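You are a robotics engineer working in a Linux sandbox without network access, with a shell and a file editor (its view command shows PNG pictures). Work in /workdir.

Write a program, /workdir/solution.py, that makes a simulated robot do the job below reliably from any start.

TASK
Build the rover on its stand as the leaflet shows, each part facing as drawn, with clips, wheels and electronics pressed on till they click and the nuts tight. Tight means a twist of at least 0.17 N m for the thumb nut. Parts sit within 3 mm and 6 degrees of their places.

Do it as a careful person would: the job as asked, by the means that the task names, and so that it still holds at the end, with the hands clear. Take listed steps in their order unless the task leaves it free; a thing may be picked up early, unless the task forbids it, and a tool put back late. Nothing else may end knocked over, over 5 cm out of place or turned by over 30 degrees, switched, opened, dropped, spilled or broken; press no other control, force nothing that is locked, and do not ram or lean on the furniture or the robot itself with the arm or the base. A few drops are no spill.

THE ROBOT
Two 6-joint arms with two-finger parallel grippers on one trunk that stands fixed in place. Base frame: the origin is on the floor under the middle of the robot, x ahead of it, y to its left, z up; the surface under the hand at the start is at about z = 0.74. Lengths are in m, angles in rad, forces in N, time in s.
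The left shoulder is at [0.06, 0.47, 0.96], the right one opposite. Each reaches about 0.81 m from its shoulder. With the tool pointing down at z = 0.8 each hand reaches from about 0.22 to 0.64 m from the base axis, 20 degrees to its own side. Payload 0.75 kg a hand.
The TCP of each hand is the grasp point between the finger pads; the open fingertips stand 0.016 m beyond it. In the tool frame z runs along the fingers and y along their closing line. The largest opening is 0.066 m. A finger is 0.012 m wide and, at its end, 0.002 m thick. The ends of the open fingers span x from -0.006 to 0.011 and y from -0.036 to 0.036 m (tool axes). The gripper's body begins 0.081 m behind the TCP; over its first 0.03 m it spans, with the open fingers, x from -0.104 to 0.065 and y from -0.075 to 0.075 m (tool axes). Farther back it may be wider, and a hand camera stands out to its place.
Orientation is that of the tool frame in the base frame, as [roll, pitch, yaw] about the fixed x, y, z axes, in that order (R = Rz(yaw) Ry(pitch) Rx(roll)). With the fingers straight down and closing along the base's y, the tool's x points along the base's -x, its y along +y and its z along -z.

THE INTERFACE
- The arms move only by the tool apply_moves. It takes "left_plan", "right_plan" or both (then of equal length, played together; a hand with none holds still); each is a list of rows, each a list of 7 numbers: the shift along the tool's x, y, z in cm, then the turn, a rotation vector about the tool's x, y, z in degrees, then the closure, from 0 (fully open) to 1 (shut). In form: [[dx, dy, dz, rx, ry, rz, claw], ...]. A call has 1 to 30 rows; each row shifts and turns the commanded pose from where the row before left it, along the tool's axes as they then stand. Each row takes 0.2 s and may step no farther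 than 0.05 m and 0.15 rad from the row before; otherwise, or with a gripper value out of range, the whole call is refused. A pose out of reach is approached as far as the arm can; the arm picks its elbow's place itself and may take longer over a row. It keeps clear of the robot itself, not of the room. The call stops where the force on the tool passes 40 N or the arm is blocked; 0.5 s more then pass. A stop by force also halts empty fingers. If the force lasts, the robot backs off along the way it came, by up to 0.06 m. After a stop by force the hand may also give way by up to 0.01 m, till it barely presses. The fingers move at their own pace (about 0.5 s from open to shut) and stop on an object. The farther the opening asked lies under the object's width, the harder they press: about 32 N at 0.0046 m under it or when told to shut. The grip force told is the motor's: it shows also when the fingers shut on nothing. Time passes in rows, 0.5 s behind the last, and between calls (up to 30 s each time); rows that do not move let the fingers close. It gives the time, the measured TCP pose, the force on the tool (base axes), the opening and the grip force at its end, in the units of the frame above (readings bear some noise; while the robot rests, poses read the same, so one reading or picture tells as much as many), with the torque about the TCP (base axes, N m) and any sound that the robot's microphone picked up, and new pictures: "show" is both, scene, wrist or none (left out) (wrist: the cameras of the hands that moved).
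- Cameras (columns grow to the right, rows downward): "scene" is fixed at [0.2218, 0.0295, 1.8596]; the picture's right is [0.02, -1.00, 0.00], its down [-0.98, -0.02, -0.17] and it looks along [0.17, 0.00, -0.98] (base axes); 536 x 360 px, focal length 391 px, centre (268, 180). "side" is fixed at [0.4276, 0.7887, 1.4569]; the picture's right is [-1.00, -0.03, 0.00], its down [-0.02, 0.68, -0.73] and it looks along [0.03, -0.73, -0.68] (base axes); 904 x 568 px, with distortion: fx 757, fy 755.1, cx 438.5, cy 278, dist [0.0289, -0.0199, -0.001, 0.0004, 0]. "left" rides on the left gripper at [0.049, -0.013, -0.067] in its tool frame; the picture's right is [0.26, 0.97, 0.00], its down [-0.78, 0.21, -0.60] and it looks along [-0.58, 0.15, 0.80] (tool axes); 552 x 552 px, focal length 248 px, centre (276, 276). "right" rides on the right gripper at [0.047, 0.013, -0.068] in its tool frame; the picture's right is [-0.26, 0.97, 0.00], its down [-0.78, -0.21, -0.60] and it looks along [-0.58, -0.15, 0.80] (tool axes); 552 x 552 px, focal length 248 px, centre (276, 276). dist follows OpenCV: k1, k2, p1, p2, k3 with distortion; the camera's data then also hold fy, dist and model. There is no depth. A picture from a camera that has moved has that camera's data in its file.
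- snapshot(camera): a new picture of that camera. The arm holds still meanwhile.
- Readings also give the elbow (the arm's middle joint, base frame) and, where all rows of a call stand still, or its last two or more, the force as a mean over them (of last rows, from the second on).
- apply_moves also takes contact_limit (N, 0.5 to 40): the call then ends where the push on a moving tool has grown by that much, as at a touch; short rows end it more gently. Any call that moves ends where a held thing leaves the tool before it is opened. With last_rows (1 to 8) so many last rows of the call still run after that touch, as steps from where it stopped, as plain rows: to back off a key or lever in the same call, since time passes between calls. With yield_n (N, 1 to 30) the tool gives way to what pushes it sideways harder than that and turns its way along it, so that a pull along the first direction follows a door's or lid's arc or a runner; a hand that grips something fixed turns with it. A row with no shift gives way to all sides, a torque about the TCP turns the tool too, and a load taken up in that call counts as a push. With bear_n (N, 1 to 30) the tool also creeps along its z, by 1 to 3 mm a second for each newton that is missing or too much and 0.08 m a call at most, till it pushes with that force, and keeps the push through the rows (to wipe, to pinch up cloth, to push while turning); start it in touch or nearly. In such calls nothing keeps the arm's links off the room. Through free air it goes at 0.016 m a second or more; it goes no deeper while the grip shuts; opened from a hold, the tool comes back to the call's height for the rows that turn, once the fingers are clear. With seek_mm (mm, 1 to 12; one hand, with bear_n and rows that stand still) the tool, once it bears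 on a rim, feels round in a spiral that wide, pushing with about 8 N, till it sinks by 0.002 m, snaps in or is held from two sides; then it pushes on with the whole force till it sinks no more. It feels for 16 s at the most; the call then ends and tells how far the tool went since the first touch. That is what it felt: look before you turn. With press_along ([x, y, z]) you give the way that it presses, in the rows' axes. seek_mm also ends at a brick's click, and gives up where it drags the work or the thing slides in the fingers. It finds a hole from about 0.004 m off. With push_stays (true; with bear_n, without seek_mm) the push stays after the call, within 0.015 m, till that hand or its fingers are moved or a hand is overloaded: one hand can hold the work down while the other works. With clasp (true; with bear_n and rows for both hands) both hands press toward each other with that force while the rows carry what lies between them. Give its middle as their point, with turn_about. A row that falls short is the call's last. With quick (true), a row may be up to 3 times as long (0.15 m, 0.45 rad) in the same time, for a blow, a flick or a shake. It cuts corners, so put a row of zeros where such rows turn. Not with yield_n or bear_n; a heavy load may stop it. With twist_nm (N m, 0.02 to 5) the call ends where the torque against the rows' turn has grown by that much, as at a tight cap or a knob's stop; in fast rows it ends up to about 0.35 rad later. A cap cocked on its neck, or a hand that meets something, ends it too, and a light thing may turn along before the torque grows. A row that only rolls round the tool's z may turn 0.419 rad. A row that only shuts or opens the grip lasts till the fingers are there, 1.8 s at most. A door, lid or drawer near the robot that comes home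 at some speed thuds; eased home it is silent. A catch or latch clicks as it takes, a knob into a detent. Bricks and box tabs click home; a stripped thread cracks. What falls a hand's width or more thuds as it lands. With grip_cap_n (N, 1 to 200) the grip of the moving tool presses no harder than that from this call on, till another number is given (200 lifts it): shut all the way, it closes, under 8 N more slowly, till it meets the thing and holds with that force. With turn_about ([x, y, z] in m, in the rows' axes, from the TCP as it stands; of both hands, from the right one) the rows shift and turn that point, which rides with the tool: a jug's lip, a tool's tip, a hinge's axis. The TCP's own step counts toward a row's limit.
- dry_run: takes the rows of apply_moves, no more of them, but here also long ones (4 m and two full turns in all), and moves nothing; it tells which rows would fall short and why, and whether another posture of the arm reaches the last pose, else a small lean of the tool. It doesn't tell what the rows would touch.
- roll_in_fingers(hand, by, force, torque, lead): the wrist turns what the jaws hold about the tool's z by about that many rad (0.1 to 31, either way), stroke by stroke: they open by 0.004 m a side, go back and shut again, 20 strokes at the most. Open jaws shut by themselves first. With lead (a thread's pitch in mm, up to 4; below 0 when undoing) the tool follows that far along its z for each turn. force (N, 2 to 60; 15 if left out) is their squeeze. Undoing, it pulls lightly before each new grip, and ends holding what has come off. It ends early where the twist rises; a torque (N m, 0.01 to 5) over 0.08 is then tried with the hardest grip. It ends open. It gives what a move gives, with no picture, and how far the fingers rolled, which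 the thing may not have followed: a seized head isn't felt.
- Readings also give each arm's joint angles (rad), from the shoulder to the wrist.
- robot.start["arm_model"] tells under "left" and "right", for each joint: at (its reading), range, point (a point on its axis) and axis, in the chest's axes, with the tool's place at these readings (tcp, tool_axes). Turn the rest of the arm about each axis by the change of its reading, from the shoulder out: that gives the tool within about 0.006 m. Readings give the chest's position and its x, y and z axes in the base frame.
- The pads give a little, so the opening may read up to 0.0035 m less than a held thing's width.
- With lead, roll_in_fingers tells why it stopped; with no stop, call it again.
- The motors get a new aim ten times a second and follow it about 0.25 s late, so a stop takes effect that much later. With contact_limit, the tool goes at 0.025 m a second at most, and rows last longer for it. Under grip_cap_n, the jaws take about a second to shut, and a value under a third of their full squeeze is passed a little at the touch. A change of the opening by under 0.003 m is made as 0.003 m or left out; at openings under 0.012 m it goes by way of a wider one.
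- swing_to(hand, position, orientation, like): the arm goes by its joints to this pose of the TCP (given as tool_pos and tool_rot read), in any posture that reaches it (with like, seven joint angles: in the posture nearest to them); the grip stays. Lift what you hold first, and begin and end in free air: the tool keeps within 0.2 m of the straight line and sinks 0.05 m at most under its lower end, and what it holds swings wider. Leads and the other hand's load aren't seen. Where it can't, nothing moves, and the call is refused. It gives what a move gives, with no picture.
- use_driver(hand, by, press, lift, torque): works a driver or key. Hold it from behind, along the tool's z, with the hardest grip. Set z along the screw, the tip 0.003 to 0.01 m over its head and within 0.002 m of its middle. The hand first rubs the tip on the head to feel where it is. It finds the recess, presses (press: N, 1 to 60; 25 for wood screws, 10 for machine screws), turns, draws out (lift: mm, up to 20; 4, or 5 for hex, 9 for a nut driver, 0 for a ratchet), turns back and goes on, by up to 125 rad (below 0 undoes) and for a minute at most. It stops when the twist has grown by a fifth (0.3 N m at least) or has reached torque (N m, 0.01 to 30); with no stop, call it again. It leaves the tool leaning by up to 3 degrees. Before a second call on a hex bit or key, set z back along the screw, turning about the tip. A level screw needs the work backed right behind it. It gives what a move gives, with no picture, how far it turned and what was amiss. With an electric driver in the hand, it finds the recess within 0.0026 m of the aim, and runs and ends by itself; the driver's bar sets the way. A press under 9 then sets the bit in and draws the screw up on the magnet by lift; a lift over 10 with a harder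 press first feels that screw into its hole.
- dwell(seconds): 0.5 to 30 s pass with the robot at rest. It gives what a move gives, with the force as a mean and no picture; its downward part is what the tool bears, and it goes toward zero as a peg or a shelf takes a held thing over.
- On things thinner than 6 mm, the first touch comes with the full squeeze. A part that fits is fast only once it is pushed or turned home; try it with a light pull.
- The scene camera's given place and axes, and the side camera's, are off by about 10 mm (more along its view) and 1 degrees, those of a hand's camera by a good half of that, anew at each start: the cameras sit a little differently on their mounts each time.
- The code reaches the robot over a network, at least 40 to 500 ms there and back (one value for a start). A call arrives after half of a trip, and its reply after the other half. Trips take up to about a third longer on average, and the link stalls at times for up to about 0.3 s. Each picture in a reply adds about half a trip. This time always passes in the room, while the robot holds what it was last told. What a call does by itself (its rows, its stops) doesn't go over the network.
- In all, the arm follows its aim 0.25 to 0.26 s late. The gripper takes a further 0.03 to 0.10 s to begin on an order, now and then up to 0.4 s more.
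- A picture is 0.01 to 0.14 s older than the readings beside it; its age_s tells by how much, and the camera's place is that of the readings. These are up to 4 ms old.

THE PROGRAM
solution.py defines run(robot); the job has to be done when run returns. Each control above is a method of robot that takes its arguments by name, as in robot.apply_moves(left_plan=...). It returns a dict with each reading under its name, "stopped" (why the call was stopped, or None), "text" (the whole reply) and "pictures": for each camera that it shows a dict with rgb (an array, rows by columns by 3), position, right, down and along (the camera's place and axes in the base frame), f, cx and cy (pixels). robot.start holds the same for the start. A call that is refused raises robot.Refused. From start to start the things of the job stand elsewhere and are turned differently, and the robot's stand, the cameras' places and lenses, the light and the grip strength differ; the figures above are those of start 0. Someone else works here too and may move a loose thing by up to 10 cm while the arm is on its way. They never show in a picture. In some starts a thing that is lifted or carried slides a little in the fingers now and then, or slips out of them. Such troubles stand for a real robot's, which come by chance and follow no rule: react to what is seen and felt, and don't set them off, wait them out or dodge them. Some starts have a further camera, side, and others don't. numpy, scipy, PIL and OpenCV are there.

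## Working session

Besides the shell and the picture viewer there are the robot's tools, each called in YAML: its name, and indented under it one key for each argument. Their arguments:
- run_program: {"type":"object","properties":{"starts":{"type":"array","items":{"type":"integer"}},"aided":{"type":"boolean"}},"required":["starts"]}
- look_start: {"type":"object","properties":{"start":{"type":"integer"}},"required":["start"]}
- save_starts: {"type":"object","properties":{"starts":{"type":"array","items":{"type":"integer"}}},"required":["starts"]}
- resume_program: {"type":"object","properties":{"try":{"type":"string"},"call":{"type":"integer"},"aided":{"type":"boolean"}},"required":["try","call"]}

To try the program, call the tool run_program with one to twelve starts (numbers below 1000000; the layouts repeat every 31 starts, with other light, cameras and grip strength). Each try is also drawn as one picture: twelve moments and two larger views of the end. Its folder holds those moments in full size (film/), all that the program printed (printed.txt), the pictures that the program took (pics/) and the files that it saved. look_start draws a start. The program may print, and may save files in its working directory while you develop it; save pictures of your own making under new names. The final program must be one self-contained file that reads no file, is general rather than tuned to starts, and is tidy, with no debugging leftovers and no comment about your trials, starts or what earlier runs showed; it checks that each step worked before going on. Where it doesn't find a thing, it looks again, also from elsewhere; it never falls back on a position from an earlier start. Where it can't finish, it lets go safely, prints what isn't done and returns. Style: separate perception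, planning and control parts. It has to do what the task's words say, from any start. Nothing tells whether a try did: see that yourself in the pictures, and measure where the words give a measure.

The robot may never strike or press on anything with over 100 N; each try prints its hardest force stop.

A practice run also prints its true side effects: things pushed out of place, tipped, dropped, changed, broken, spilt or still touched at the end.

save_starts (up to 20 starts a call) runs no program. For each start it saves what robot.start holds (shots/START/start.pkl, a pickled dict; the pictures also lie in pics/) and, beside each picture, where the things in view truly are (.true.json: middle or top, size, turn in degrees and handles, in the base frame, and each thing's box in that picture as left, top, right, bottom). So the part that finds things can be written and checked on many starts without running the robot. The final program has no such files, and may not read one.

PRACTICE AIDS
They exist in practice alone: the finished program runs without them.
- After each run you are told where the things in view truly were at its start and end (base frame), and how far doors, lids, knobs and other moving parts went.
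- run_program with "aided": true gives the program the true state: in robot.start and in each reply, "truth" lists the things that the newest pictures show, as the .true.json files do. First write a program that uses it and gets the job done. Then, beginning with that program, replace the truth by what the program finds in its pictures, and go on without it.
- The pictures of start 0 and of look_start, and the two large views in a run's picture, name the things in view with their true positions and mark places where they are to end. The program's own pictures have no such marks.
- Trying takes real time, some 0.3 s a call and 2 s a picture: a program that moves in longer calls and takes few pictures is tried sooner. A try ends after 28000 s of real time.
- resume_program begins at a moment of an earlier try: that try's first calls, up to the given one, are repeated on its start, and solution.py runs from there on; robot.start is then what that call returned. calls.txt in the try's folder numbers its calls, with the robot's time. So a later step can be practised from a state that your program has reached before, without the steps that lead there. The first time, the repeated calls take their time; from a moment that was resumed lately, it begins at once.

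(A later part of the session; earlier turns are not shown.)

View /workdir/tmp/a.png

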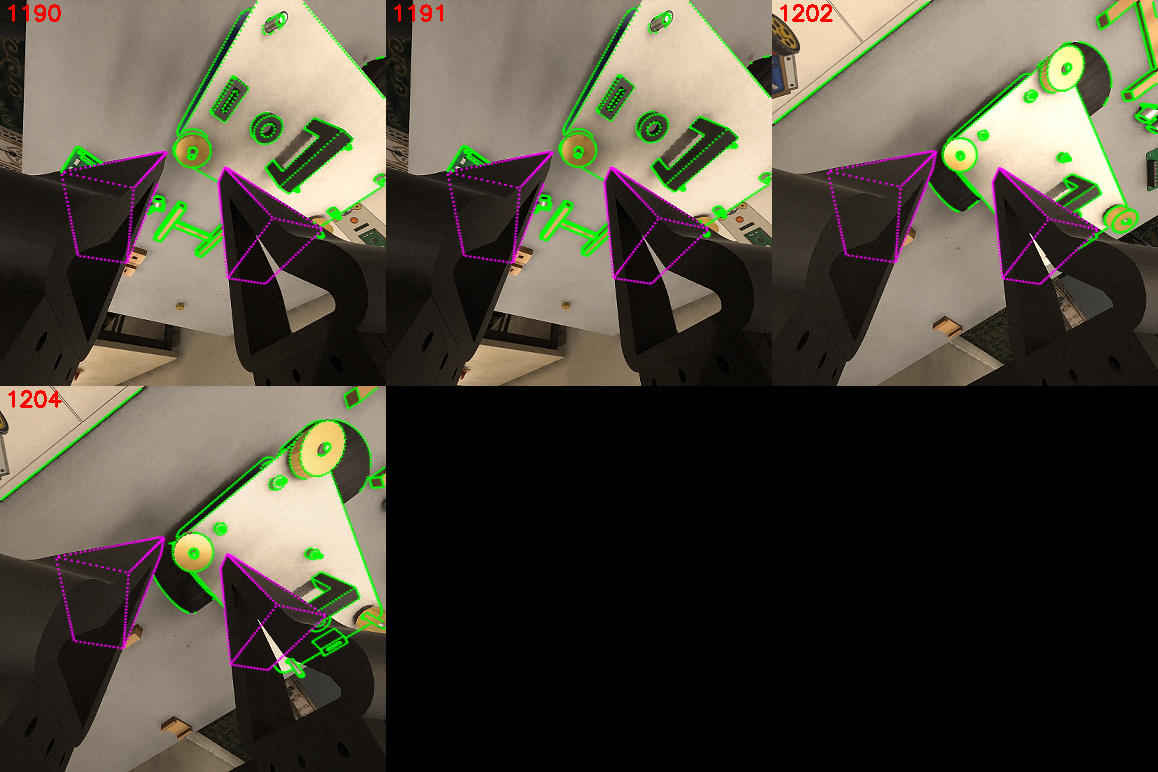

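```bash
cd /workdir; cat src/j_build.py
```

```text
class Wreck(Exception):
    """The job cannot go on."""


class Builder(Handler):
    """Works through the leaflet."""

    def __init__(self, robot):
        super().__init__(robot)
        self.seats = [seat for step in assembly_steps() for seat in step]
        self.safe, self.clearings = set(), collections.Counter()
        self.searches, self.prepared, self.retired = 0, False, False

    def host_pose(self, kind):
        """Where a host is, or where it will be."""
        seated = [part for part in self.world.of(kind) if not part.loose()]
        seat = next((seat for seat in self.seats if seat.kind is kind), None)
        return seated[0].T if seated else self.host_pose(seat.host) @ seat.T

    def goals(self, seats):
        return [Stop(self.host_pose(seat.host), seat) for seat in seats]

    def filled(self, seat):
        return any(part.seat is seat and part.fast for part in self.world.parts)

    def open_seats(self, kind):
        return [seat for seat in self.seats if seat.kind is kind and not self.filled(seat)]

    def due(self):
        return next((seat for seat in self.seats if not self.filled(seat)), None)

    def top(self):
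        """The rover's uppermost plate so far, or None."""
        return next((part for part in self.world.of(DECK) + self.world.of(CHASSIS) if part.fast), None)

    def holder(self):
        return next((arm for arm in self.arms if arm.held), None)

    def put_aside(self, part, keep_out=(), depth=0):
        """Moves a part to a free place from which it can later go to its seat; well away from the rover if there is room."""
        goals, stand = self.goals(self.open_seats(part.kind)), self.world.of(STAND)[0]
        for margin in (40, 0):
            shadow = Thing(rover_shadow(True, margin), stand.T)
            _, visits = plan_transfers(self.world, self.arms, part, goals, aside=True, keep_out=[shadow, *keep_out])
            if visits and not visits[1].blockers:
                break
        if not visits:
            self.rescue(part, depth)
            raise Trouble(f"there was no way to put the {part.kind.name} aside")
        if self.make_way(part, visits[:2], keep_out, depth + 1):
            self.take(visits[0], part)
            self.park(visits[1])

    def rescue(self, part, depth=0):
        """Looks closely at a part for which there is no plan; if it is still there, fetches it to a better place."""
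        self.search_around(part.middle(), part)
        for found in self.world.of(part.kind):
            if found.loose() and norm(found.middle() - part.middle()) < 10:
                visits = plan_fetch(self.world, self.arms, found)
                if visits and self.make_way(found, visits, (), depth + 1):
                    self.fetch(visits[0], found)

    def make_way(self, part, visits, keep_out=(), depth=0):
        """True if nothing is in the way of the visits; otherwise it puts one thing aside."""
        blockers = [blocker for visit in visits for blocker in visit.blockers if blocker is not part]
        if blockers and depth > 2:
            raise Trouble("too many things are in the way")
        if blockers:
            self.put_aside(blockers[0], [*keep_out, *(thing for visit in visits for thing in visit.space(part.kind))], depth)
        return not blockers

    def endangered(self, part):
        """Whether a loose part lies where the rover is to be, or where the hands will hardly get at it in its turn."""
        kinds, stand = [seat.kind for seat in self.seats], self.world.of(STAND)[0]
        earlier = self.seats[:kinds.index(part.kind)]
        if not earlier or norm(part.middle() - stand.middle()) > 260:
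            return False
        if clearance(part.solid(), Thing(rover_shadow(len(earlier) >= kinds.index(WHEEL)), stand.T)) < 8:
            return True
        fixed = [thing for thing in self.world.obstacles() if thing.part is None or not thing.part.loose()]
        rover = [Part(seat.kind, self.host_pose(seat.host) @ seat.T, seat).solid() for seat in earlier if not self.filled(seat)]
        return plan_pinch(self.arms, part, fixed + rover)[0] >= plan_pinch(self.arms, part, fixed)[0] + 1.4

    def clear_stand(self):
        """True if no loose part is endangered by the rover; otherwise it puts one aside, with a few tries to spare."""
        for part in self.world.parts:
            if part.loose() and part not in self.safe and self.clearings[part.kind] < KIT[part.kind] + 3:
                if self.endangered(part):
                    self.clearings[part.kind] += 1
                    self.put_aside(part)
                    return False
                self.safe.add(part)
        return True

    def search_rover(self, kind):
        """Looks whether a missing part has fallen into a seat or lies on the rover."""
        top, pictures = self.top(), []
        if kind not in self.missing() or top is None:
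            return
        for arm, y in itertools.product(self.arms, (-35, 35)):
            outward = unit((top.middle() - arm.chain.shoulder) * [1, 1, 0])
            pictures.append(self.view(arm, apply(top.T, (0, y, 15)), 200, unit(0.3 * outward - EZ), y / 50))
        finder = Finder(self.world, [picture for picture in pictures if picture])
        finder.tighten()
        for seat in self.open_seats(kind):
            if seat.host is top.kind or seat.kind is NUT and top.kind is DECK:
                self.find_seated(seat, finder.pictures)
        if kind in self.missing():
            finder.find(kind, 1, top.T[2, 3] - TABLE_Z + np.array([0, 10, 21]))

    def search_dropped(self, kind, spot):
        """Looks for a part that has left the fingers over a place."""
        if norm((spot - self.world.of(STAND)[0].middle())[:2]) < 140:
            self.search_rover(kind)
        if kind in self.missing():
            self.search_around(spot)

    def find_seated(self, seat, pictures):
        """Enters a part that pictures show in a seat. One that sits there well and needs no more counts as fast."""
        part = Part(seat.kind, self.host_pose(seat.host) @ seat.T, seat)
        quality, part.T, share = self.misfit(part, pictures)
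        if quality > 0.33 and share < 2 and not any(other.seat is seat for other in self.world.parts):
            part.levels, part.fast = [part.T], seat.fix == "drop" and quality > 0.42 and share < 0.7
            self.world.parts.append(part)

    def revisit(self, part):
        """Brings a hand's camera over a part and returns that arm."""
        arm, part.absences = self.nearest_arm(part.middle()), 0
        self.view(arm, part.middle(), 100 + 1.5 * part.shape.radius)
        return arm

    def check_footing(self, seat):
        """Makes sure again of the rover, and of the motor under a clip's seat, if they have come into doubt."""
        top = self.top()
        if top and top.absences >= 3 and self.inspect(self.revisit(top), top)[0] < 0.15:
            self.world.parts = [part for part in self.world.parts if not part.seat]
            raise Wreck("the rover has left its stand")
        for motor in self.world.of(MOTOR):
            if seat.kind is CLIP and motor.absences >= 3 and motor.seat.T[0, 3] == seat.T[0, 3]:
                motor.fast = False
                self.confirm(self.revisit(motor), motor, False)
                motor.fast = True

    def choose(self, seat):
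        """The part that is easiest to bring to a seat, and the visits for that. One that sits there amiss comes first."""
        best, goals = (np.inf, [], None), self.goals([seat])
        for part in sorted(self.candidates(seat), key=lambda part: part.middle()[1] * np.sign(seat.T[0, 3])):
            if best[0] > 2 * Transfers.TRANSFER:
                best = min(best, (*plan_transfers(self.world, self.arms, part, goals), part), key=lambda entry: entry[0])
        if not best[1]:
            for part in self.candidates(seat):
                self.rescue(part)
            raise Trouble(f"no {seat.kind.name} could be brought to its seat")
        return best[2], best[1]

    def candidates(self, seat):
        parts = self.world.of(seat.kind)
        return [part for part in parts if part.seat is seat] or [part for part in parts if part.loose()]

    def put(self, visit):
        if visit.stop.seat:
            self.mount(visit)
        else:
            self.park(visit)

    def go_on_with(self, arm, seat):
        """Finds a new way for a part that is still in a hand."""
        load, due = arm.held, arm.held.kind is seat.kind
        goals = self.goals([seat] if due else self.open_seats(load.kind))
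        visits = []
        if not load.absences and not arm.slipped():
            visits = plan_transfers(self.world, self.arms, load, goals, arm, load.refused or not due)[1]
        if visits and not visits[0].blockers:
            self.put(visits[0])
        else:
            self.unload(arm)

    def advance(self, seat):
        """Makes one transfer toward filling a seat."""
        if self.holder():
            return self.go_on_with(self.holder(), seat)
        self.check_footing(seat)
        self.update_map()
        if not self.candidates(seat):
            self.search_rover(seat.kind)
            self.take_stock([seat.kind])
            if not self.candidates(seat):
                raise Trouble(f"no {seat.kind.name} is to be found")
            return
        for part in self.world.parts:
            if part.seat is seat and seat.fix in ("screw", "squeeze"):
                return self.screw(part) if seat.fix == "screw" else self.squeeze(part)
        if self.clear_stand():
            part, visits = self.choose(seat)
            if self.make_way(part, visits):
                if visits[1].stop.seat and part.kind in (CHASSIS, DECK) and part.loose():
                    self.rehearse(visits[1])
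                self.take(visits[0], part)
                self.put(visits[1])

    def recover(self):
        """Gets the empty hands clear after a trouble, and looks for a part that has left the fingers."""
        for arm in self.arms:
            if arm.lost:
                arm.relax()
            if arm.held:
                arm.set_opening(0)
            dropped = arm.held and not arm.gripping() and arm.held.kind
            if dropped:
                arm.held = None
            if arm.held is None and arm.closure == 1:
                arm.set_opening(arm.opening + 10)
                arm.glide(pose(30 * EZ) @ arm.tool())
                arm.set_opening(max(arm.opening, 35))
            if dropped:
                self.search_dropped(dropped, apply(arm.tool(), PAD))

    def persist(self, step, done, patience):
        """Repeats a step till it has done its work, recovering from so many troubles. Returns whether it has."""
        troubled = False
        for _ in range(patience + 20):
            if done() or patience < 0:
                break
            try:
                if troubled:
                    self.recover()
                troubled = False
                step()
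            except (Trouble, self.robot.Refused) as trouble:
                print(f"Trouble: {trouble}")
                note("TROUBLE", trouble)  #D
                troubled, patience = True, patience - 1
            if not troubled: checkpoint(self)  #D
        return done()

    def fill(self, seat):
        """Goes on till a seat and all before it are filled. Returns whether they are."""
        seats = self.seats[:self.seats.index(seat) + 1]
        return self.persist(lambda: self.advance(self.due()), lambda: self.due() not in seats, 8)

    def prepare(self):
        """Calibrates the arms and maps the table. A nut may lie hidden under the deck till that is taken away."""
        if not self.world.sightings:
            self.searches += 1
            self.get_bearings(self.searches % 2 == 0)
        self.take_stock([*KIT, PEG_PLATE, SOCKET_BLOCK], (0, 1))
        self.take_stock(set(KIT) - {NUT}, (2,))
        self.prepared = True

    def retire(self):
        """Lays down what a hand still holds, and takes both hands away from the table."""
        self.recover()
        if self.holder():
            self.unload(self.holder())
        for arm in self.arms:
            self.go(arm, arm.home)
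        self.retired = True

    def work(self):
        """Builds the rover as far as it can, and tells what is not done."""
        try:
            if self.persist(self.prepare, lambda: self.prepared, 3):
                all(self.fill(seat) for seat in self.seats)
        except Wreck as wreck:
            print(f"Giving up: {wreck}")
        self.persist(self.retire, lambda: self.retired, 2)
        undone = [seat.kind.name for seat in self.seats if not self.filled(seat)]
        print("Not done: " + ", ".join(undone) if undone else "The rover is built.")


def run(robot):
    Builder(robot).work()
```

```bash
cd /workdir; cat src/e_finder.py; tmp/lg.sh 052:527 1180 1225 | cut -c1-220
```

```text
# ======================================================================================
# Perception: finding things
# ======================================================================================

def placed(T, x, y, yaw):
    return pose((x, y, 0), rot(yaw * EZ)) @ T


def find_fixture(pictures, kind, xs, ys, yaws, others=()):
    """A large, upright thing at its likeliest place around the points of a grid, or None."""
    results, lying = [(0.1, None)], (kind.rests + kind.perches)[0]
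    for picture in pictures:
        found = []
        for x, y in itertools.product(xs, ys):
            poses = [placed(lying, x, y, yaw * DEG) for yaw in yaws]
            found += match_poses(picture, kind.shape, poses, 0.6 * (xs[1] - xs[0]), others)[:1]
        for _, T in sorted(found, key=lambda entry: -entry[0])[:5]:
            part = Part(kind, T)
            fit = Fit([(picture, part)], [Tie(part, (15, 15, 3), (DEG, DEG, 0.1))], others).run(6, 300)
            quality, length = fit.quality(part)
            results.append((quality * length / (length + 30), part))
    note("fixture", kind.name, np.sort([entry[0] for entry in results])[::-1][:4])  #D
    return max(results, key=lambda entry: entry[0])[1]


def find_leaflet(pictures):
    return find_fixture(pictures, LEAFLET, (580, 700, 820), range(-240, 241, 120), range(-28, 29, 4))


def find_stand(pictures, others):
    return find_fixture(pictures, STAND, (380, 480, 580), range(-200, 201, 100), range(-120, -59, 6), others)


def on_table(spots):
    return (np.abs(spots[..., 0] - 520) < 318) & (np.abs(spots[..., 1]) < 670)


def blobs(picture, mask, height, least, most):
    """Places over the table of the patches of a mask whose area, in square mm, lies in a range."""
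    _, _, stats, middles = cv2.connectedComponentsWithStats(mask.astype(np.uint8))
    spots = picture.on_level(middles[1:], TABLE_Z + height)
    rays = spots - picture.T[:3, 3]
    depth = rays @ picture.T[:3, 2]
    area = stats[1:, 4] * (depth / picture.f) ** 2 * depth / np.linalg.norm(rays, axis=1)
    return spots[(area > least) & (area < most) & on_table(spots)]


def follow_up(picture, part, reach, others):
    """Finds a known part in a picture whose camera is only roughly known, and moves the camera to suit."""
    poses = [spin(yaw * DEG * EZ, part.middle()) @ part.T for yaw in range(-9, 10, 3)]
    poses = [pose(unit(part.middle() - picture.T[:3, 3]) * depth) @ T for T in poses for depth in (-14, 0, 14)]
    first, results = picture.T, [(0.0, picture.T)]
    for _, T in match_poses(picture, part.shape, poses, reach, level=False)[:3]:
        picture.T = part.T @ inv(T) @ first
        fit = Fit([(picture, part)], [Tie(picture, 15, 4 * DEG)], others).run(10, 400)
        results.append((fit.quality(part)[0], picture.T))
    quality, picture.T = max(results, key=lambda entry: entry[0])
    return quality


def spoked_side(wheel, picture):
    """Above 0 if a picture shows the wheel's dark cut-outs on its +x side, or none on the other one; 1 is a clear sight."""
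    a, votes = np.arange(48) * np.pi / 24, 0.0
    for side in SIDES:
        ring = apply(wheel.T, along("x", 15.8 * np.cos(a), 15.8 * np.sin(a), 12.8 * side))
        to_eye, uv = picture.T[:3, 3] - ring.mean(0), picture.project(ring)
        facing = side * wheel.T[:3, 0] @ unit(to_eye)
        if facing > 0.25 and picture.shows(uv).all():
            colours = picture.sample(uv[None])[0]
            yellow = colours[:, :2].mean(1) - colours[:, 2]
            ripple = abs(yellow @ np.exp(6j * a)) / (np.abs(yellow).sum() + 0.1)
            votes += side * min(facing / 0.4, 1) * np.clip(ripple / 0.1 - 1.2, -1, 1) * (np.percentile(yellow, 65) > 0.12)
            note("spoked side", side, round(facing, 2), round(ripple, 2), round(np.percentile(yellow, 65), 2), round(votes, 2))  #D
    return votes


def lying_spacer(pictures, spot):
    """How clearly pictures show a spacer lying near a place, by the bright streak along its top, and that part."""
    offsets, best = np.indices((101, 101)).T - 50, (-np.inf, None)
    points = spot + np.dstack([offsets, np.full((101, 101), TABLE_Z + 11.5)])
    shown = np.array([picture.shows(picture.project(points)) for picture in pictures])
    levels = np.array([np.log(picture.sample(picture.project(points)).min(-1) + 0.1) for picture in pictures])
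    level = ((levels * shown).sum(0) / (shown.sum(0) + 1e-6)).astype(np.float32)
    for yaw in range(0, 180, 3):
        turned = cv2.warpAffine(level, cv2.getRotationMatrix2D((50, 50), yaw, 1), (101, 101), borderMode=cv2.BORDER_REPLICATE)
        strip = cv2.blur(turned, (9, 3))
        streak = strip - np.maximum(np.roll(strip, 6, 0), np.roll(strip, -6, 0))
        inside = np.array([np.roll(streak, shift, 1) for shift in (-16, -8, 0, 8, 16)])
        beyond = np.maximum(np.roll(streak, 27, 1), np.roll(streak, -27, 1))
        score = ((inside.min(0) + inside.mean(0)) / 2 - np.maximum(beyond, 0))[36:65, 36:65]
        if score.max() > best[0]:
            v, u = np.unravel_index(score.argmax(), score.shape)
            best = (score.max(), pose(spot, rot(yaw * DEG * EZ)) @ pose((u - 14, v - 14, TABLE_Z + 6), rot(np.pi / 2 * EY)))
    return best[0], Part(SPACER, best[1])


class Finder:
    """Finds loose parts in a set of wrist pictures: patches of colour suggest places, models confirm them.

    A floor is the height over the table of what a part lies on; a spot is a place's x and y with its floor.
    """

    def __init__(self, world, pictures):
        self.world, self.pictures = world, pictures
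        self.masks = {picture: self.classify(picture) for picture in pictures}

    @staticmethod
    def classify(picture):
        """A bit for each material that a pixel may show. Metal: all that stands out; hole: small, enclosed dark spots."""
        colours = picture.levels / picture.SCALE
        likely = likeness(colours, picture.glare) > 0.35
        likely[..., MATERIAL["black"]] &= on_table(picture.on_level(np.indices(picture.size).T, TABLE_Z))
        level = np.clip(colours.min(-1) * 128, 0, 255).astype(np.uint8)
        around = cv2.medianBlur(level, 25).astype(np.float32)
        odd = (np.abs(level - around) > 0.11 * around + 2).astype(np.uint8)
        likely[..., MATERIAL["metal"]] = cv2.morphologyEx(odd, cv2.MORPH_CLOSE, np.ones((5, 5), np.uint8))
        grey, rims = colours.mean(-1), []
        for a in np.arange(12) * np.pi / 6:
            spoke = cv2.line(np.zeros((13, 13), np.uint8), (6, 6), (round(6 + 6 * np.cos(a)), round(6 + 6 * np.sin(a))), 1)
            rims.append(cv2.dilate(grey, spoke))
        rim = np.min(rims, axis=0)
        likely[..., MATERIAL["hole"]] = (grey < 0.8 * rim) & (rim > 0.7)
        return (likely @ (1 << np.arange(len(MATERIALS)))).astype(np.uint16)

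    def shown(self, picture, *materials):
        return self.masks[picture] & sum(1 << MATERIAL[material] for material in materials) > 0

    def unexplained(self, picture, material, floor):
        """The pixels that show a material where the map has nothing or, on the rover, nothing of that look."""
        parts = [part for part in self.world.parts if material in ("wood", "metal") or part.kind not in HOLDERS + [STAND]]
        free = (picture.hidden | picture.cover(parts, 2, [material] if floor else MATERIALS)) == 0
        if floor and material == "metal":
            coloured = picture.cover(parts, 0, HUES) > picture.cover(parts, 2, ["white", "black"])
            return free & coloured & ~self.shown(picture, "blue", "green", "red", "yellow")
        if floor and material == "brass":
            free &= ~self.shown(picture, "white")
        return free & self.shown(picture, material)

    def seeds(self, kind, floors):
        """Spots where several pictures show a patch that could be of this kind, the likeliest first."""
        seeds, stand = [], self.world.of(STAND)[0]
        for floor, (material, least, most, height) in itertools.product(floors, kind.clues):
            spots = np.vstack([blobs(picture, self.unexplained(picture, material, floor), floor + height, least, most)
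                               for picture in self.pictures])
            spots = spots[(np.abs(apply(inv(stand.T), spots)[:, :2]) < (75, 100)).all(1) | (floor == 0)]
            radius, worth = (7, 2) if material == "hole" else (8 + 0.4 * kind.shape.radius, 1)
            while len(spots):
                near = np.linalg.norm(spots[:, None] - spots, axis=-1) < radius
                group = near[near.sum(1).argmax()]
                seeds.append((1 + worth * (int(group.sum()) - 1), np.r_[np.median(spots[group, :2], axis=0), floor]))
                spots = spots[~group]
        return sorted(seeds, key=lambda seed: -seed[0])

    def best_views(self, part, count):
        """The pictures that show a part largest and least hidden."""
        worth = []
        for picture in self.pictures:
            seen, eye = picture.share_seen(part), picture.T[:3, 3]
            if seen > 0.3:
                points = apply(part.T, part.shape.points[::len(part.shape.points) // 12])
                hits = cast([other for other in self.world.parts if other is not part], eye, unit(points - eye))[0]
                seen *= (hits > np.linalg.norm(points - eye, axis=1)).mean()
                worth.append((seen ** 2 / norm(part.middle() - eye), picture))
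        worth.sort(key=lambda entry: -entry[0])
        return [picture for value, picture in worth[:count] if value > 0.25 * worth[0][0]]

    def trial(self, kind, T, views, reach, most, leaning=False):
        """The quality and the part that come of fitting a pose to some views, keeping its lean or not."""
        part = Part(kind, T)
        tie = Tie(part, 5, 15 * DEG) if leaning else self.tie(part)
        fit = Fit([(view, part) for view in views], [tie], self.world.parts).run(reach, most)
        return self.rating(fit, part) - 0.07 * leaning, part

    def guesses(self, kind, spot, views, tumbled):
        """The few poses near a place that suit the views best."""
        poses = [pose(spot) @ T for T in kind.stances(tumbled) if kind is not SPACER or abs(T[2, 2]) > 0.5]
        guesses = []
        for picture in views[:2]:
            ranked = match_poses(picture, kind.shape, poses, 8 + 0.22 * kind.shape.radius, self.world.parts)
            for _, T in distinct(kind, ranked, 4):
                quality, part = self.trial(kind, T, views[:3], 12 if kind is DECK else 5, 130, tumbled)
                guesses.append((quality, part.T))
        return [T for _, T in distinct(kind, sorted(guesses, key=lambda entry: -entry[0]), 3)]

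    def examine(self, kind, spot):
        """The quality and the part that best explain a place."""
        views = self.best_views(Part(kind, pose(spot) @ kind.stances()[0]), 5)
        guesses = self.guesses(kind, spot, views, False)
        results = [(0.0, None)] + [self.trial(kind, T, views, 3, 400) for T in guesses]
        best = max(entry[0] for entry in results)
        if kind in KIT and 0.15 < best < (0.65 if spot[2] else 0.45):
            results += [self.trial(kind, T, views, 9, 400, True) for T in guesses]
        if kind in self.world.disturbed and kind is not SPACER and best < 0.6:
            results += [self.trial(kind, T, views, 6, 400, True) for T in self.guesses(kind, spot, views, True)]
        if kind is SPACER and views:
            streak, part = lying_spacer(views, spot)
            fit = Fit([(view, part) for view in views], [Tie(part, (1, 1, 0.3), (0.01, 0.01, 0.02))], self.world.parts).run(3, 400)
            results.append((self.rating(fit, part) + streak - 0.15, part))
        note("examine", kind.name, spot, len(views), np.array([r[0] for r in results[1:]]))  #D
        return max(results, key=lambda entry: entry[0])

    @staticmethod
    def tie(part):
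        if part.kind is DECK:
            return Tie(part, (5, 5, 6), (5 * DEG, 5 * DEG, 0.1))
        return Tie(part, (4, 4, 2 if part.kind is SPACER else 0.7), (0.7 * DEG, 0.7 * DEG, 0.15))

    @staticmethod
    def rating(fit, part):
        quality, length = fit.quality(part)
        return quality * length / (length + 40)

    def behind_leaflet(self, part):
        """Whether what seems to be a part can only be a drawing."""
        x, y, z = apply(inv(self.world.of(LEAFLET)[0].T), part.middle())
        return abs(y) < 210 and x > z * np.tan(LEAFLET_LEAN) - 4

    def find(self, kind, count, floors=(0,)):
        """Adds up to so many parts of a kind to the map."""
        found, seeds = [], self.seeds(kind, floors)
        for support, spot in seeds[:count + (2 if kind in HOLDERS else int(900 / kind.shape.radius))]:
            sure = [entry for entry in found if entry[0] > 0.5]
            if len(sure) >= count and (kind not in (BATTERY, BOARD) or support < 0.5 * sure[0][1]):
                break
            if not spot[2] and any(norm((part.middle() - spot)[:2]) < 0.8 * kind.shape.radius for _, _, part in found):
                continue
            quality, part = self.examine(kind, spot)
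            if quality > 0.4 and not self.behind_leaflet(part):
                found.append((quality, support, part))
        added = []
        for quality, _, part in sorted(found, key=lambda entry: -entry[0]):
            if len(added) < count and Room(self.world.obstacles(clutter=False)).around(part.solid()) > -3:
                note("found", kind.name, round(quality, 2), part.middle())  #D
                added.append(part)
                self.world.add(part)
        return added

    def tighten(self, parts=None, reach=4):
        """Lets all pictures correct the map and the calibrations."""
        self.world.sightings = [s for s in self.world.sightings if not any(s.reading is p.reading for p in self.pictures)]
        for picture in self.pictures:
            picture.place()
            self.world.register(picture, reach, parts, reach / 3)
        self.world.adjust()
        for picture in self.pictures:
            picture.place()


def distinct(kind, ranked, count):
    """The first few ranked poses that differ from each other."""
    chosen = []
    for score, T in ranked:
        misses = [gap(kind.nearest(T, other), other) for _, other in chosen]
        if all(norm(miss[:3]) > 4 or norm(miss[3:]) > 25 * DEG for miss in misses):
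            chosen.append((score, T))
        if len(chosen) == count:
            break
    return chosen
[1185] reached [ 0.54 -1.12 -0.34]
[1187] STOPPED left stopped in row 6 (left hand): the torque grew by the amount asked; the commanded pose is now the measured one
[1188] turn 39.2 True 3 4 [-0.51 -0.3 -1.06] 22.4 -0.12
[1191] misfit thumb nut 1 0.84 [ 0.33 0.27 -1.57 -0.5 0.13 0. ]
[1191] checkpoint 16
[1199] misfit thumb nut 4 0.15 [-0.33 0.6 -0.51 -0.45 -0.22 0. ]
[1199] checkpoint 16
[1199] plan thumb nut 7.6 | l w24 [602. 145. 828.] tilt 15 | l w24 [345. 50. 740.] tilt 15 | l w24 [345. 50. 740.] tilt 10 | l w24 [456. 140. 830.] tilt 10 
[1200] descent 40
[1202] pinpoint thumb nut 0.7 0.9
[1207] reached [-0.05 0.04 0.09]
[1208] settle 0.46 [ 0.37 0.38 0.1 0.08 0.08 -0.2 ] pinch at [ 4.15 0.1 10.64]
[1209] STOPPED left stopped in row 9 (left hand): the force on the tool passed its limit at 40 N (the readings are from after the stop); the commanded pose is now the measured one
[1209] TROUBLE the arm was stopped
[1211] plan thumb nut 4.1 | l w23 [456. 140. 830.] tilt 15 
[1213] STOPPED left stopped in row 8 (left hand): the force on the tool passed its limit at 40 N (the readings are from after the stop); the commanded pose is now the measured one
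[1213] TROUBLE the arm was stopped on its way
[1215] plan thumb nut 4.1 | l w23 [456. 140. 830.] tilt 15 
[1217] STOPPED left stopped in row 5 (left hand): the held thing left the tool; the commanded pose is now the measured one
[1217] TROUBLE the arm was stopped on its way
```

```bash
cd /workdir; cat tmp/lg.sh; ls runs | tail -15; ls runs/052_start527 | head -80 | tr '\n' ' '; grep -n "^\[119[0-9]\]" runs/052_start527/printed.txt runs/052_start527/*.log 2>/dev/null | cut -c1-250 | head -40
```

```text
#!/bin/bash
# lg.sh RUN[:S] [from] [to] : the log without perception chatter
r=${1%%:*}; s='*'; [[ $1 == *:* ]] && s=${1##*:}
f=$(ls -d /workdir/runs/$(printf %03d $((10#$r)))_start$s|head -1)/log.txt
grep -avE "\] (observe|load|opening|examine|found|stand view|fingers|spoked)" $f | awk -v a=${2:-0} -v b=${3:-99999} '{n=substr($1,2)+0; if($1!~/^\[[0-9]/ || (n>=a&&n<=b)) print}' | sed -E 's/ [0-9]+s cpu[0-9]+\]/]/; s/  +/ /g' | cut -c1-220
049_start484
050_start477
051_start475
052_start527
052_start528
052_start539
052_start540
052_start541
052_start543
052_start544
052_start548
052_start550
052_start552
052_start553
052_start554
calls.txt film film.png log.txt looks pics printed.txt solution.py state1071.pkl state1090.pkl state110.pkl state1191.pkl state1199.pkl state1236.pkl state126.pkl state142.pkl state163.pkl state189.pkl state208.pkl state226.pkl state241.pkl state267.pkl state284.pkl state308.pkl state327.pkl state339.pkl state354.pkl state376.pkl state389.pkl state413.pkl state435.pkl state457.pkl state479.pkl state494.pkl state517.pkl state536.pkl state76.pkl state895.pkl state911.pkl state931.pkl state95.pkl tape.pkl 
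```

```bash
cd /workdir; cat src/d_map.py
```

```text
# ======================================================================================
# Perception: the map of the table, and the arms' calibration against it
# ======================================================================================

def soften(information, covariance):
    """Information that is left when a further error is added."""
    return np.linalg.solve(np.eye(6) + information @ covariance, information)


class Calibration:
    """What parts one arm's readings from the truth: joint offsets, bending under weight and the camera's mount."""

    SPREAD = np.r_[np.array([1.2, 1.2, 1.2, 2, 2, 3.5]) * DEG, 1e-6, 0.0015, 0.003, 0.01, 0.015, 1e-6,
                   [7] * 3, [0.7 * DEG] * 3]
    LOCAL_SPREAD = np.array([1.2, 1.2, 1.5, 3, 3, 4]) / 1000

    def __init__(self, chain, mount):
        self.chain, self.first_mount = chain, mount
        self.values, self.prior = np.zeros(18), np.diag(self.SPREAD ** -2)
        self.local, self.local_doubt, self.locality = np.zeros(6), np.diag(self.LOCAL_SPREAD ** 2), np.zeros(6)

    def nearness(self, q):
        """How much the local offsets, which come from the last pictures, still say about a posture."""
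        return np.exp(-(((q - self.locality) / [0.5, 0.5, 0.5, 1.2, 1.0, 2.0]) ** 2).sum(-1, keepdims=True))

    def error(self, q, local=True):
        return self.values[:6] + self.values[6:12] * self.chain.links(q)[2] + local * self.nearness(q) * self.local

    def true(self, reading):
        return reading + self.error(reading)

    def reading(self, q):
        return q - self.error(q - self.values[:6])

    def mount(self):
        return twist(self.values[12:], FINGERTIP) @ self.first_mount

    def camera(self, reading):
        return self.chain.tool(self.true(reading)) @ self.mount()

    def slopes(self, readings, points):
        """How points that ride with the camera move and turn with each value."""
        origins, axes, torque, T = self.chain.links(readings + self.error(readings, local=False))
        joints = carried_along(points[:, None], origins, axes)
        tool_axes, tip = T[:, :3, :3].transpose(0, 2, 1), T[:, :3, :3] @ FINGERTIP + T[:, :3, 3]
        shifts = np.concatenate([tool_axes, 0 * tool_axes], -1)
        slopes = [joints, joints * torque[..., None], shifts, carried_along(points[:, None], tip[:, None], tool_axes)]
        return T @ self.mount(), np.concatenate(slopes, 1).transpose(0, 2, 1)

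    def localise(self, reading, terms):
        """Updates the local offsets by the slopes, weights and misses of one picture's sightings."""
        kept = 0.93 * self.nearness(reading)
        information = np.linalg.inv(kept ** 2 * self.local_doubt + (1 - kept ** 2) * np.diag(self.LOCAL_SPREAD ** 2))
        pull = information @ (kept * self.local)
        for slope, weights, miss in terms:
            information, pull = information + slope.T @ weights @ slope, pull + slope.T @ weights @ miss
        self.local_doubt, self.locality = np.linalg.inv(information), reading
        self.local = self.local_doubt @ pull

    def find_fingers(self, pictures):
        """Takes the camera's mount from where the open fingers show, against the background of several pictures."""
        view = copy.copy(pictures[0])
        view.levels, view.hidden = np.mean([p.levels for p in pictures], 0).astype(np.uint16), 0 * view.hidden
        fingers, fits = Thing(finger_shape(OPENING), np.eye(4)), []
        for depth in (-12, -6, 0, 6, 12):
            view.T = self.first_mount
            for _, T in match_poses(view, fingers.shape, [pose(view.T[:3, 2] * depth)], 20, level=False):
                view.T = inv(T) @ self.first_mount
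                fit = Fit([(view, fingers)], [Tie(view, 7, 0.6 * DEG)]).run(8)
                fits.append((fit.quality(fingers)[0], view.T, fit.information))
        quality, self.first_mount, information = max(fits, key=lambda entry: entry[0])
        note("fingers", round(quality, 2), self.first_mount[:3, 3])  #D
        L = lever(self.first_mount[:3, 3] - FINGERTIP)
        self.prior[12:, 12:] = soften(L.T @ information @ L, np.diag(np.repeat([0.3, 0.4 * DEG], 3) ** 2))


class WristPicture(Picture):
    """A picture from a hand's camera, with the fingers left out."""

    def __init__(self, data, calibration, reading, opening, holding):
        super().__init__(data)
        self.calibration, self.reading, self.opening, self.holding = calibration, reading, opening, holding
        self.screen()

    def place(self):
        self.T = self.calibration.camera(self.reading)

    def screen(self):
        self.place()
        tool = inv(self.calibration.mount())
        joints = self.calibration.chain.links(self.calibration.true(self.reading))[0][1:4]
        limbs = [Thing(limb_shape(), pose(a, turn_onto(EZ, b - a))) for a, b in zip(joints, joints[1:])]
        self.hidden = self.cover([Thing(finger_root_shape(self.opening), self.T @ tool), *limbs], 10)
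        if self.holding:
            self.riders = [Thing(finger_shape(self.opening, 0.7), tool)]
        else:
            self.hidden |= self.cover([Thing(finger_shape(self.opening, 0.7), self.T @ tool)], 2)


class Part(Thing):
    """A thing of a known kind. seat: where it sits on the rover; levels: poses that tell its height and lean there."""

    def __init__(self, kind, T, seat=None, levels=None):
        super().__init__(kind.shape, T)
        self.kind, self.body, self.seat, self.levels = kind, kind.body, seat, levels
        self.absences, self.fast, self.checked, self.turned = 0, False, False, 0.0

    def middle(self):
        return apply(self.T, self.shape.centre)

    def loose(self):
        return self.kind in KIT and self.seat is None

    def solid(self):
        return Thing(self.body, self.T, self)


class Load(Part):
    """A part in a hand. Its poses are in the tool's frame; the anchor is where it was when last it moved there.

    refused: it is not to be fitted in this grip; guided: it runs on a post, which would mislead a fit to its outline.
    """

    def __init__(self, kind, T, grip, width):
        """grip: the tool's pose in the part's frame with the pinched faces flat between the fingers."""
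        super().__init__(kind, T)
        self.anchor, self.pinch, self.across, self.width = self.T, apply(grip, PAD), grip[:3, 1], width
        self.refused = self.guided = False

    def settle(self, picture, others):
        """Takes its pose from a picture in which the fingers have just shut on it where it lay."""
        tool = picture.T @ inv(picture.calibration.mount())
        centred = pose((0, -apply(self.T, self.pinch)[1], 0)) @ self.T
        results = []
        for T in (centred, spin(self.squaring(), PAD) @ centred):
            thing = Thing(self.shape, tool @ T)
            ties = [Tie(thing, (1.5, 1.5, 0.4), np.array([1, 1, 4]) * DEG, at=pose(apply(tool, PAD)))]
            results.append((Fit([(picture, thing)], ties, others).run(8, 500).quality(thing)[0], inv(tool) @ thing.T))
        quality, T = max(results, key=lambda entry: entry[0])
        note("settle", round(quality, 2), gap(self.T, T) * [1, 1, 1, 57, 57, 57], "pinch at", apply(T, self.pinch))  #D
        self.T = self.anchor = T

    def squaring(self):
        """The turn by which the fingers bring the pinched faces flat against themselves."""
        return rotvec(turn_onto(self.T[:3, :3] @ self.across, EY))

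    def follow(self, picture, others):
        """Keeps track of it in a picture, and marks what it hides there. Returns how well the picture bears it out."""
        quality = 1.0 if self.guided else self.locate(picture, others)
        picture.riders.append(Thing(self.body, inv(picture.calibration.mount()) @ self.T))
        return quality

    def locate(self, picture, others):
        """Takes its pose from a picture, allowing for a slip. A spacer's plain outline must show a slip beyond doubt."""
        tool = picture.T @ inv(picture.calibration.mount())

        def fit(T, shift, turn, reach):
            thing = Thing(self.shape, tool @ T)
            ties = [Tie(thing, shift, np.array(turn) * DEG, at=tool @ pose(PAD))]
            return Fit([(picture, thing)], ties, others).run(reach, 500).outlines[0]

        firm, slipped = fit(self.anchor, 0.3, 0.4, 3), fit(self.anchor, (3, 0.5, 3), (1.5, 8, 1.5), 10)
        if max(firm.quality(), slipped.quality()) < 0.4:
            tries = [pose(shift) @ spin(angle * DEG * EY, PAD) @ self.anchor
                     for angle in (-24, -12, 0, 12, 24) for shift in (0 * EZ, 5 * EZ)]
            slipped = max([slipped] + [fit(T, (4, 0.5, 4), (2, 8, 2), 12) for T in tries], key=Outline.quality)
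        outline = slipped if slipped.outdoes(firm) and (self.kind is not SPACER or firm.quality() < 0.35) else firm
        self.T = inv(tool) @ outline.thing.T
        if outline is slipped:
            note("SLIP", gap(self.anchor, self.T) * [1, 1, 1, 57, 57, 57], round(firm.quality(), 2), round(outline.quality(), 2), round(firm.support().sum()), round(outline.support().sum()))  #D
            self.anchor = self.T
        note("load", self.kind.name, round(outline.quality(), 2), gap(self.anchor, self.T) * [1, 1, 1, 57, 57, 57], "free", gap(self.anchor, inv(tool) @ slipped.thing.T) * [1, 1, 1, 57, 57, 57], round(slipped.quality(), 2))  #D
        return outline.quality()


class Sighting:
    """Where one picture shows a part, relative to the camera."""

    def __init__(self, outline, part):
        picture = outline.picture
        self.calibration, self.reading, self.part = picture.calibration, picture.reading, part
        self.seen, information = outline.evidence()
        ray = inv(self.seen)[:3, 3] - part.shape.centre
        extent = np.ptp(picture.project(outline.points()), axis=0).mean() + 1
        floor = np.diag(np.repeat([0.2 + 0.001 * norm(ray), 0.2 * DEG + 0.3 / extent], 3) ** 2)
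        floor[:3, :3] += np.outer(ray, ray) * (0.5 / extent + 0.01 * (part.kind is WHEEL)) ** 2
        if part.kind.axle is not None:
            floor[3:, 3:] += 1e4 * np.outer(part.kind.axle, part.kind.axle)
        self.information = soften(information, floor)

    def repeated_by(self, picture, within=0.15):
        return picture.calibration is self.calibration and np.abs(picture.reading - self.reading).max() < within


class World:
    """What stands where, as far as the pictures have told."""

    def __init__(self, calibrations):
        self.calibrations, self.sightings = calibrations, []
        self.parts, self.clutter, self.table = [], [Thing(trunk_shape(), np.eye(4))], np.zeros((0, 3))
        self.around_deck, self.disturbed = [], set()

    def of(self, kind):
        return [part for part in self.parts if part.kind is kind]

    def add(self, part):
        """Enters a part that was found. The table reaches at least that far; a cradle under it will stay, but none is in it."""
        self.parts.append(part)
        self.clutter[1:] = [cradle for cradle in self.clutter[1:] if clearance(cradle, part.solid()) > -4]
        self.table = np.vstack([self.table, part.middle()])
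        footing = pose((*part.T[:2, 3], TABLE_Z), rot(np.arctan2(part.T[1, 0], part.T[0, 0]) * EZ))
        if part.kind.cradle and abs(part.T[2, 3] - part.kind.perches[0][2, 3]) < 2.5:
            self.clutter.append(Thing(part.kind.cradle, footing))
        if part.kind is DECK and not self.around_deck:
            self.around_deck.append(Thing(Shape([(slab(100, 130, 60, (0, 15)), "wood")], 8), footing))

    def unsafe(self):
        """Where nothing should be put down: around the rover, and where the deck's rest may lie hidden."""
        return [Thing(rover_shadow(True), self.of(STAND)[0].T)] + self.around_deck * (not self.of(DECK_REST))

    def remove(self, part):
        self.parts.remove(part)
        self.disturbed.add(part.kind)

    def moved(self, part, T):
        """Gives a part a new pose; its earlier sightings stay with the old one."""
        ghost = copy.copy(part)
        for sighting in self.sightings:
            sighting.part = ghost if sighting.part is part else sighting.part
        part.T, part.absences = T, 0

    def obstacles(self, without=None, clutter=True):
        return [part.solid() for part in self.parts if part is not without] + self.clutter * clutter

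    def rover(self):
        """The stand and what is built on it, as obstacles."""
        return [part.solid() for part in self.parts if part.seat or part.kind is STAND]

    def doubt(self, point):
        """Asks for a new look at the parts around a point."""
        for part in self.parts:
            if norm(part.middle() - point) < 20:
                part.absences = 9

    def register(self, picture, reach=4, parts=None, slack=1.0):
        """Sets a picture's camera by the known parts in it, and notes where it shows them. Returns their qualities."""
        parts = [part for part in (self.parts if parts is None else parts)
                 if picture.share_seen(part) > 0.15 and norm(part.middle() - picture.T[:3, 3]) < 12 * part.shape.radius + 200]
        stand_ins = [Thing(part.shape, part.T) for part in parts]
        ties = [Tie(picture, 2 * slack, 0.4 * DEG * slack)] + [Tie(thing, slack, slack * DEG) for thing in stand_ins]
        others = [part for part in self.parts if part not in parts]
        fit = Fit([(picture, thing) for thing in stand_ins], ties, others).run(reach, 400)
        qualities = {}
        for part, outline in zip(parts, fit.outlines):
            if outline.weight.sum() > 6:
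                qualities[part] = outline.quality()
                if qualities[part] > 0.4:
                    self.sightings = [s for s in self.sightings if not (s.part is part and s.repeated_by(picture))]
                    self.sightings.append(Sighting(outline, part))
                    part.absences = 0
                elif qualities[part] < 0.2 and outline.weight.sum() > 15:
                    part.absences += 1
        return qualities

    def observe(self, picture, focus, thorough):
        """Corrects the arm's pose by a picture, going mainly by one part; if thorough, also the whole map."""
        qualities = self.register(picture)
        if thorough:
            self.adjust(1)
        sightings = [sighting for sighting in self.sightings if sighting.reading is picture.reading]
        if qualities.get(focus, 0) <= 0.4:
            sightings += [sighting for sighting in self.sightings if sighting.part is focus and sighting.repeated_by(picture, 0.25)]
        doubt = np.diag(np.repeat([0.5, 0.5 * DEG], 3) ** 2)
        picture.calibration.localise(picture.reading, [
            (-slope[:, :6], weights if part is focus else soften(weights, doubt), miss)
            for part, slope, weights, miss in self.terms(sightings, 6.0)])
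        picture.place()
        note("observe", " ".join(f"{'*' * (s.part is focus)}{s.part.kind.name[:5]}:{qualities.get(s.part, 0):.2f}({s.miss[0]:.1f},{s.miss[1]:.1f},{s.miss[2]:.1f})" for s in sightings), "low", [(p.kind.name[:5], round(q, 2)) for p, q in qualities.items() if q <= 0.4], "local", picture.calibration.local * 1000)  #D
        return qualities

    def tipped(self, picture):
        """Whether a picture shows the chassis tipped over an edge of the stand."""
        chassis, outlines = self.of(CHASSIS)[0], []
        others = [part for part in self.parts if part is not chassis]
        for T in [np.eye(4)] + [spin(angle * DEG * axis, edge) for edge, axis in STAND_EDGES for angle in (4, 8, 13)]:
            trial = Thing(chassis.shape, chassis.T @ T)
            outlines += Fit([(picture, trial)], [Tie(trial, 1.5, 2 * DEG)], others).run(5, 400).outlines
        best = max(outlines, key=lambda outline: outline.support().sum())
        note("tipped", round(angle_between(best.thing.T[:3, 2], chassis.T[:3, 2]) / DEG, 1), round(best.quality(), 2))  #D
        return best.quality() > 0.3 and angle_between(best.thing.T[:3, 2], chassis.T[:3, 2]) > 1.8 * DEG

    def adjust(self, rounds=3):
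        """Finds the calibrations and the parts' poses that agree best with all sightings."""
        parts = list(dict.fromkeys(sighting.part for sighting in self.sightings))
        first = 18 * len(self.calibrations)
        slots = {part: first + 6 * k + np.arange(6) for k, part in enumerate(parts)}
        for turn in range(rounds):
            leniency = 4.0 * 3 ** (rounds - 1 - turn)
            information, pull = np.zeros((first + 6 * len(parts),) * 2), np.zeros(first + 6 * len(parts))
            for number, calibration in enumerate(self.calibrations):
                own = 18 * number + np.arange(18)
                information[np.ix_(own, own)] += calibration.prior
                pull[own] -= calibration.prior @ calibration.values
                sightings = [sighting for sighting in self.sightings if sighting.calibration is calibration]
                for part, slope, weights, miss in self.terms(sightings, leniency):
                    index = np.r_[own, slots[part]]
                    information[np.ix_(index, index)] += slope.T @ weights @ slope
                    pull[index] -= slope.T @ weights @ miss
            for part, index in slots.items():
                weights, miss = self.lying(part, leniency)
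                information[index, index] += weights + np.repeat([30.0, 0.3], 3) ** -2
                pull[index] += weights * miss
            change = np.linalg.solve(information, pull)
            for number, calibration in enumerate(self.calibrations):
                calibration.values = calibration.values + change[18 * number:18 * number + 18]
            for part, index in slots.items():
                part.T = twist(change[index], part.T[:3, 3]) @ part.T
                if part.kind.grounded(part.T)[2, 3] > part.T[2, 3] + 1:
                    part.T = part.kind.settled(part.T)

    @staticmethod
    def terms(sightings, leniency):
        """For each of some sightings by one arm: its part, and the slope, weights and size of its miss."""
        if not sightings:
            return
        cameras, slopes = sightings[0].calibration.slopes(np.array([s.reading for s in sightings]),
                                                          np.array([s.part.T[:3, 3] for s in sightings]))
        for sighting, camera, slope in zip(sightings, cameras, slopes):
            seen = camera @ sighting.seen
            T = sighting.part.T if sighting.part.kind.axle is None else sighting.part.kind.nearest(sighting.part.T, seen)
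            axes = np.kron(np.eye(2), seen[:3, :3])
            miss, weights = gap(seen, T), axes @ sighting.information @ axes.T
            sighting.miss, sighting.chi = miss, miss @ weights @ miss  #D
            yield sighting.part, np.c_[-slope, np.eye(6)], weights / (1 + miss @ weights @ miss / leniency ** 2), miss

    @staticmethod
    def lying(part, leniency):
        """Weights and misses of a part's height and lean, if it seems to lie flat."""
        miss = gap(part.T, part.kind.settled(part.T, part.levels))
        weights = np.array([0, 0, 0.3 ** -2, (0.2 * DEG) ** -2, (0.2 * DEG) ** -2, 0])
        if part.kind not in (STAND, LEAFLET):
            weights = weights / (1 + weights @ miss ** 2 / (1.5 * leniency) ** 2) ** 2
        return weights, miss
```

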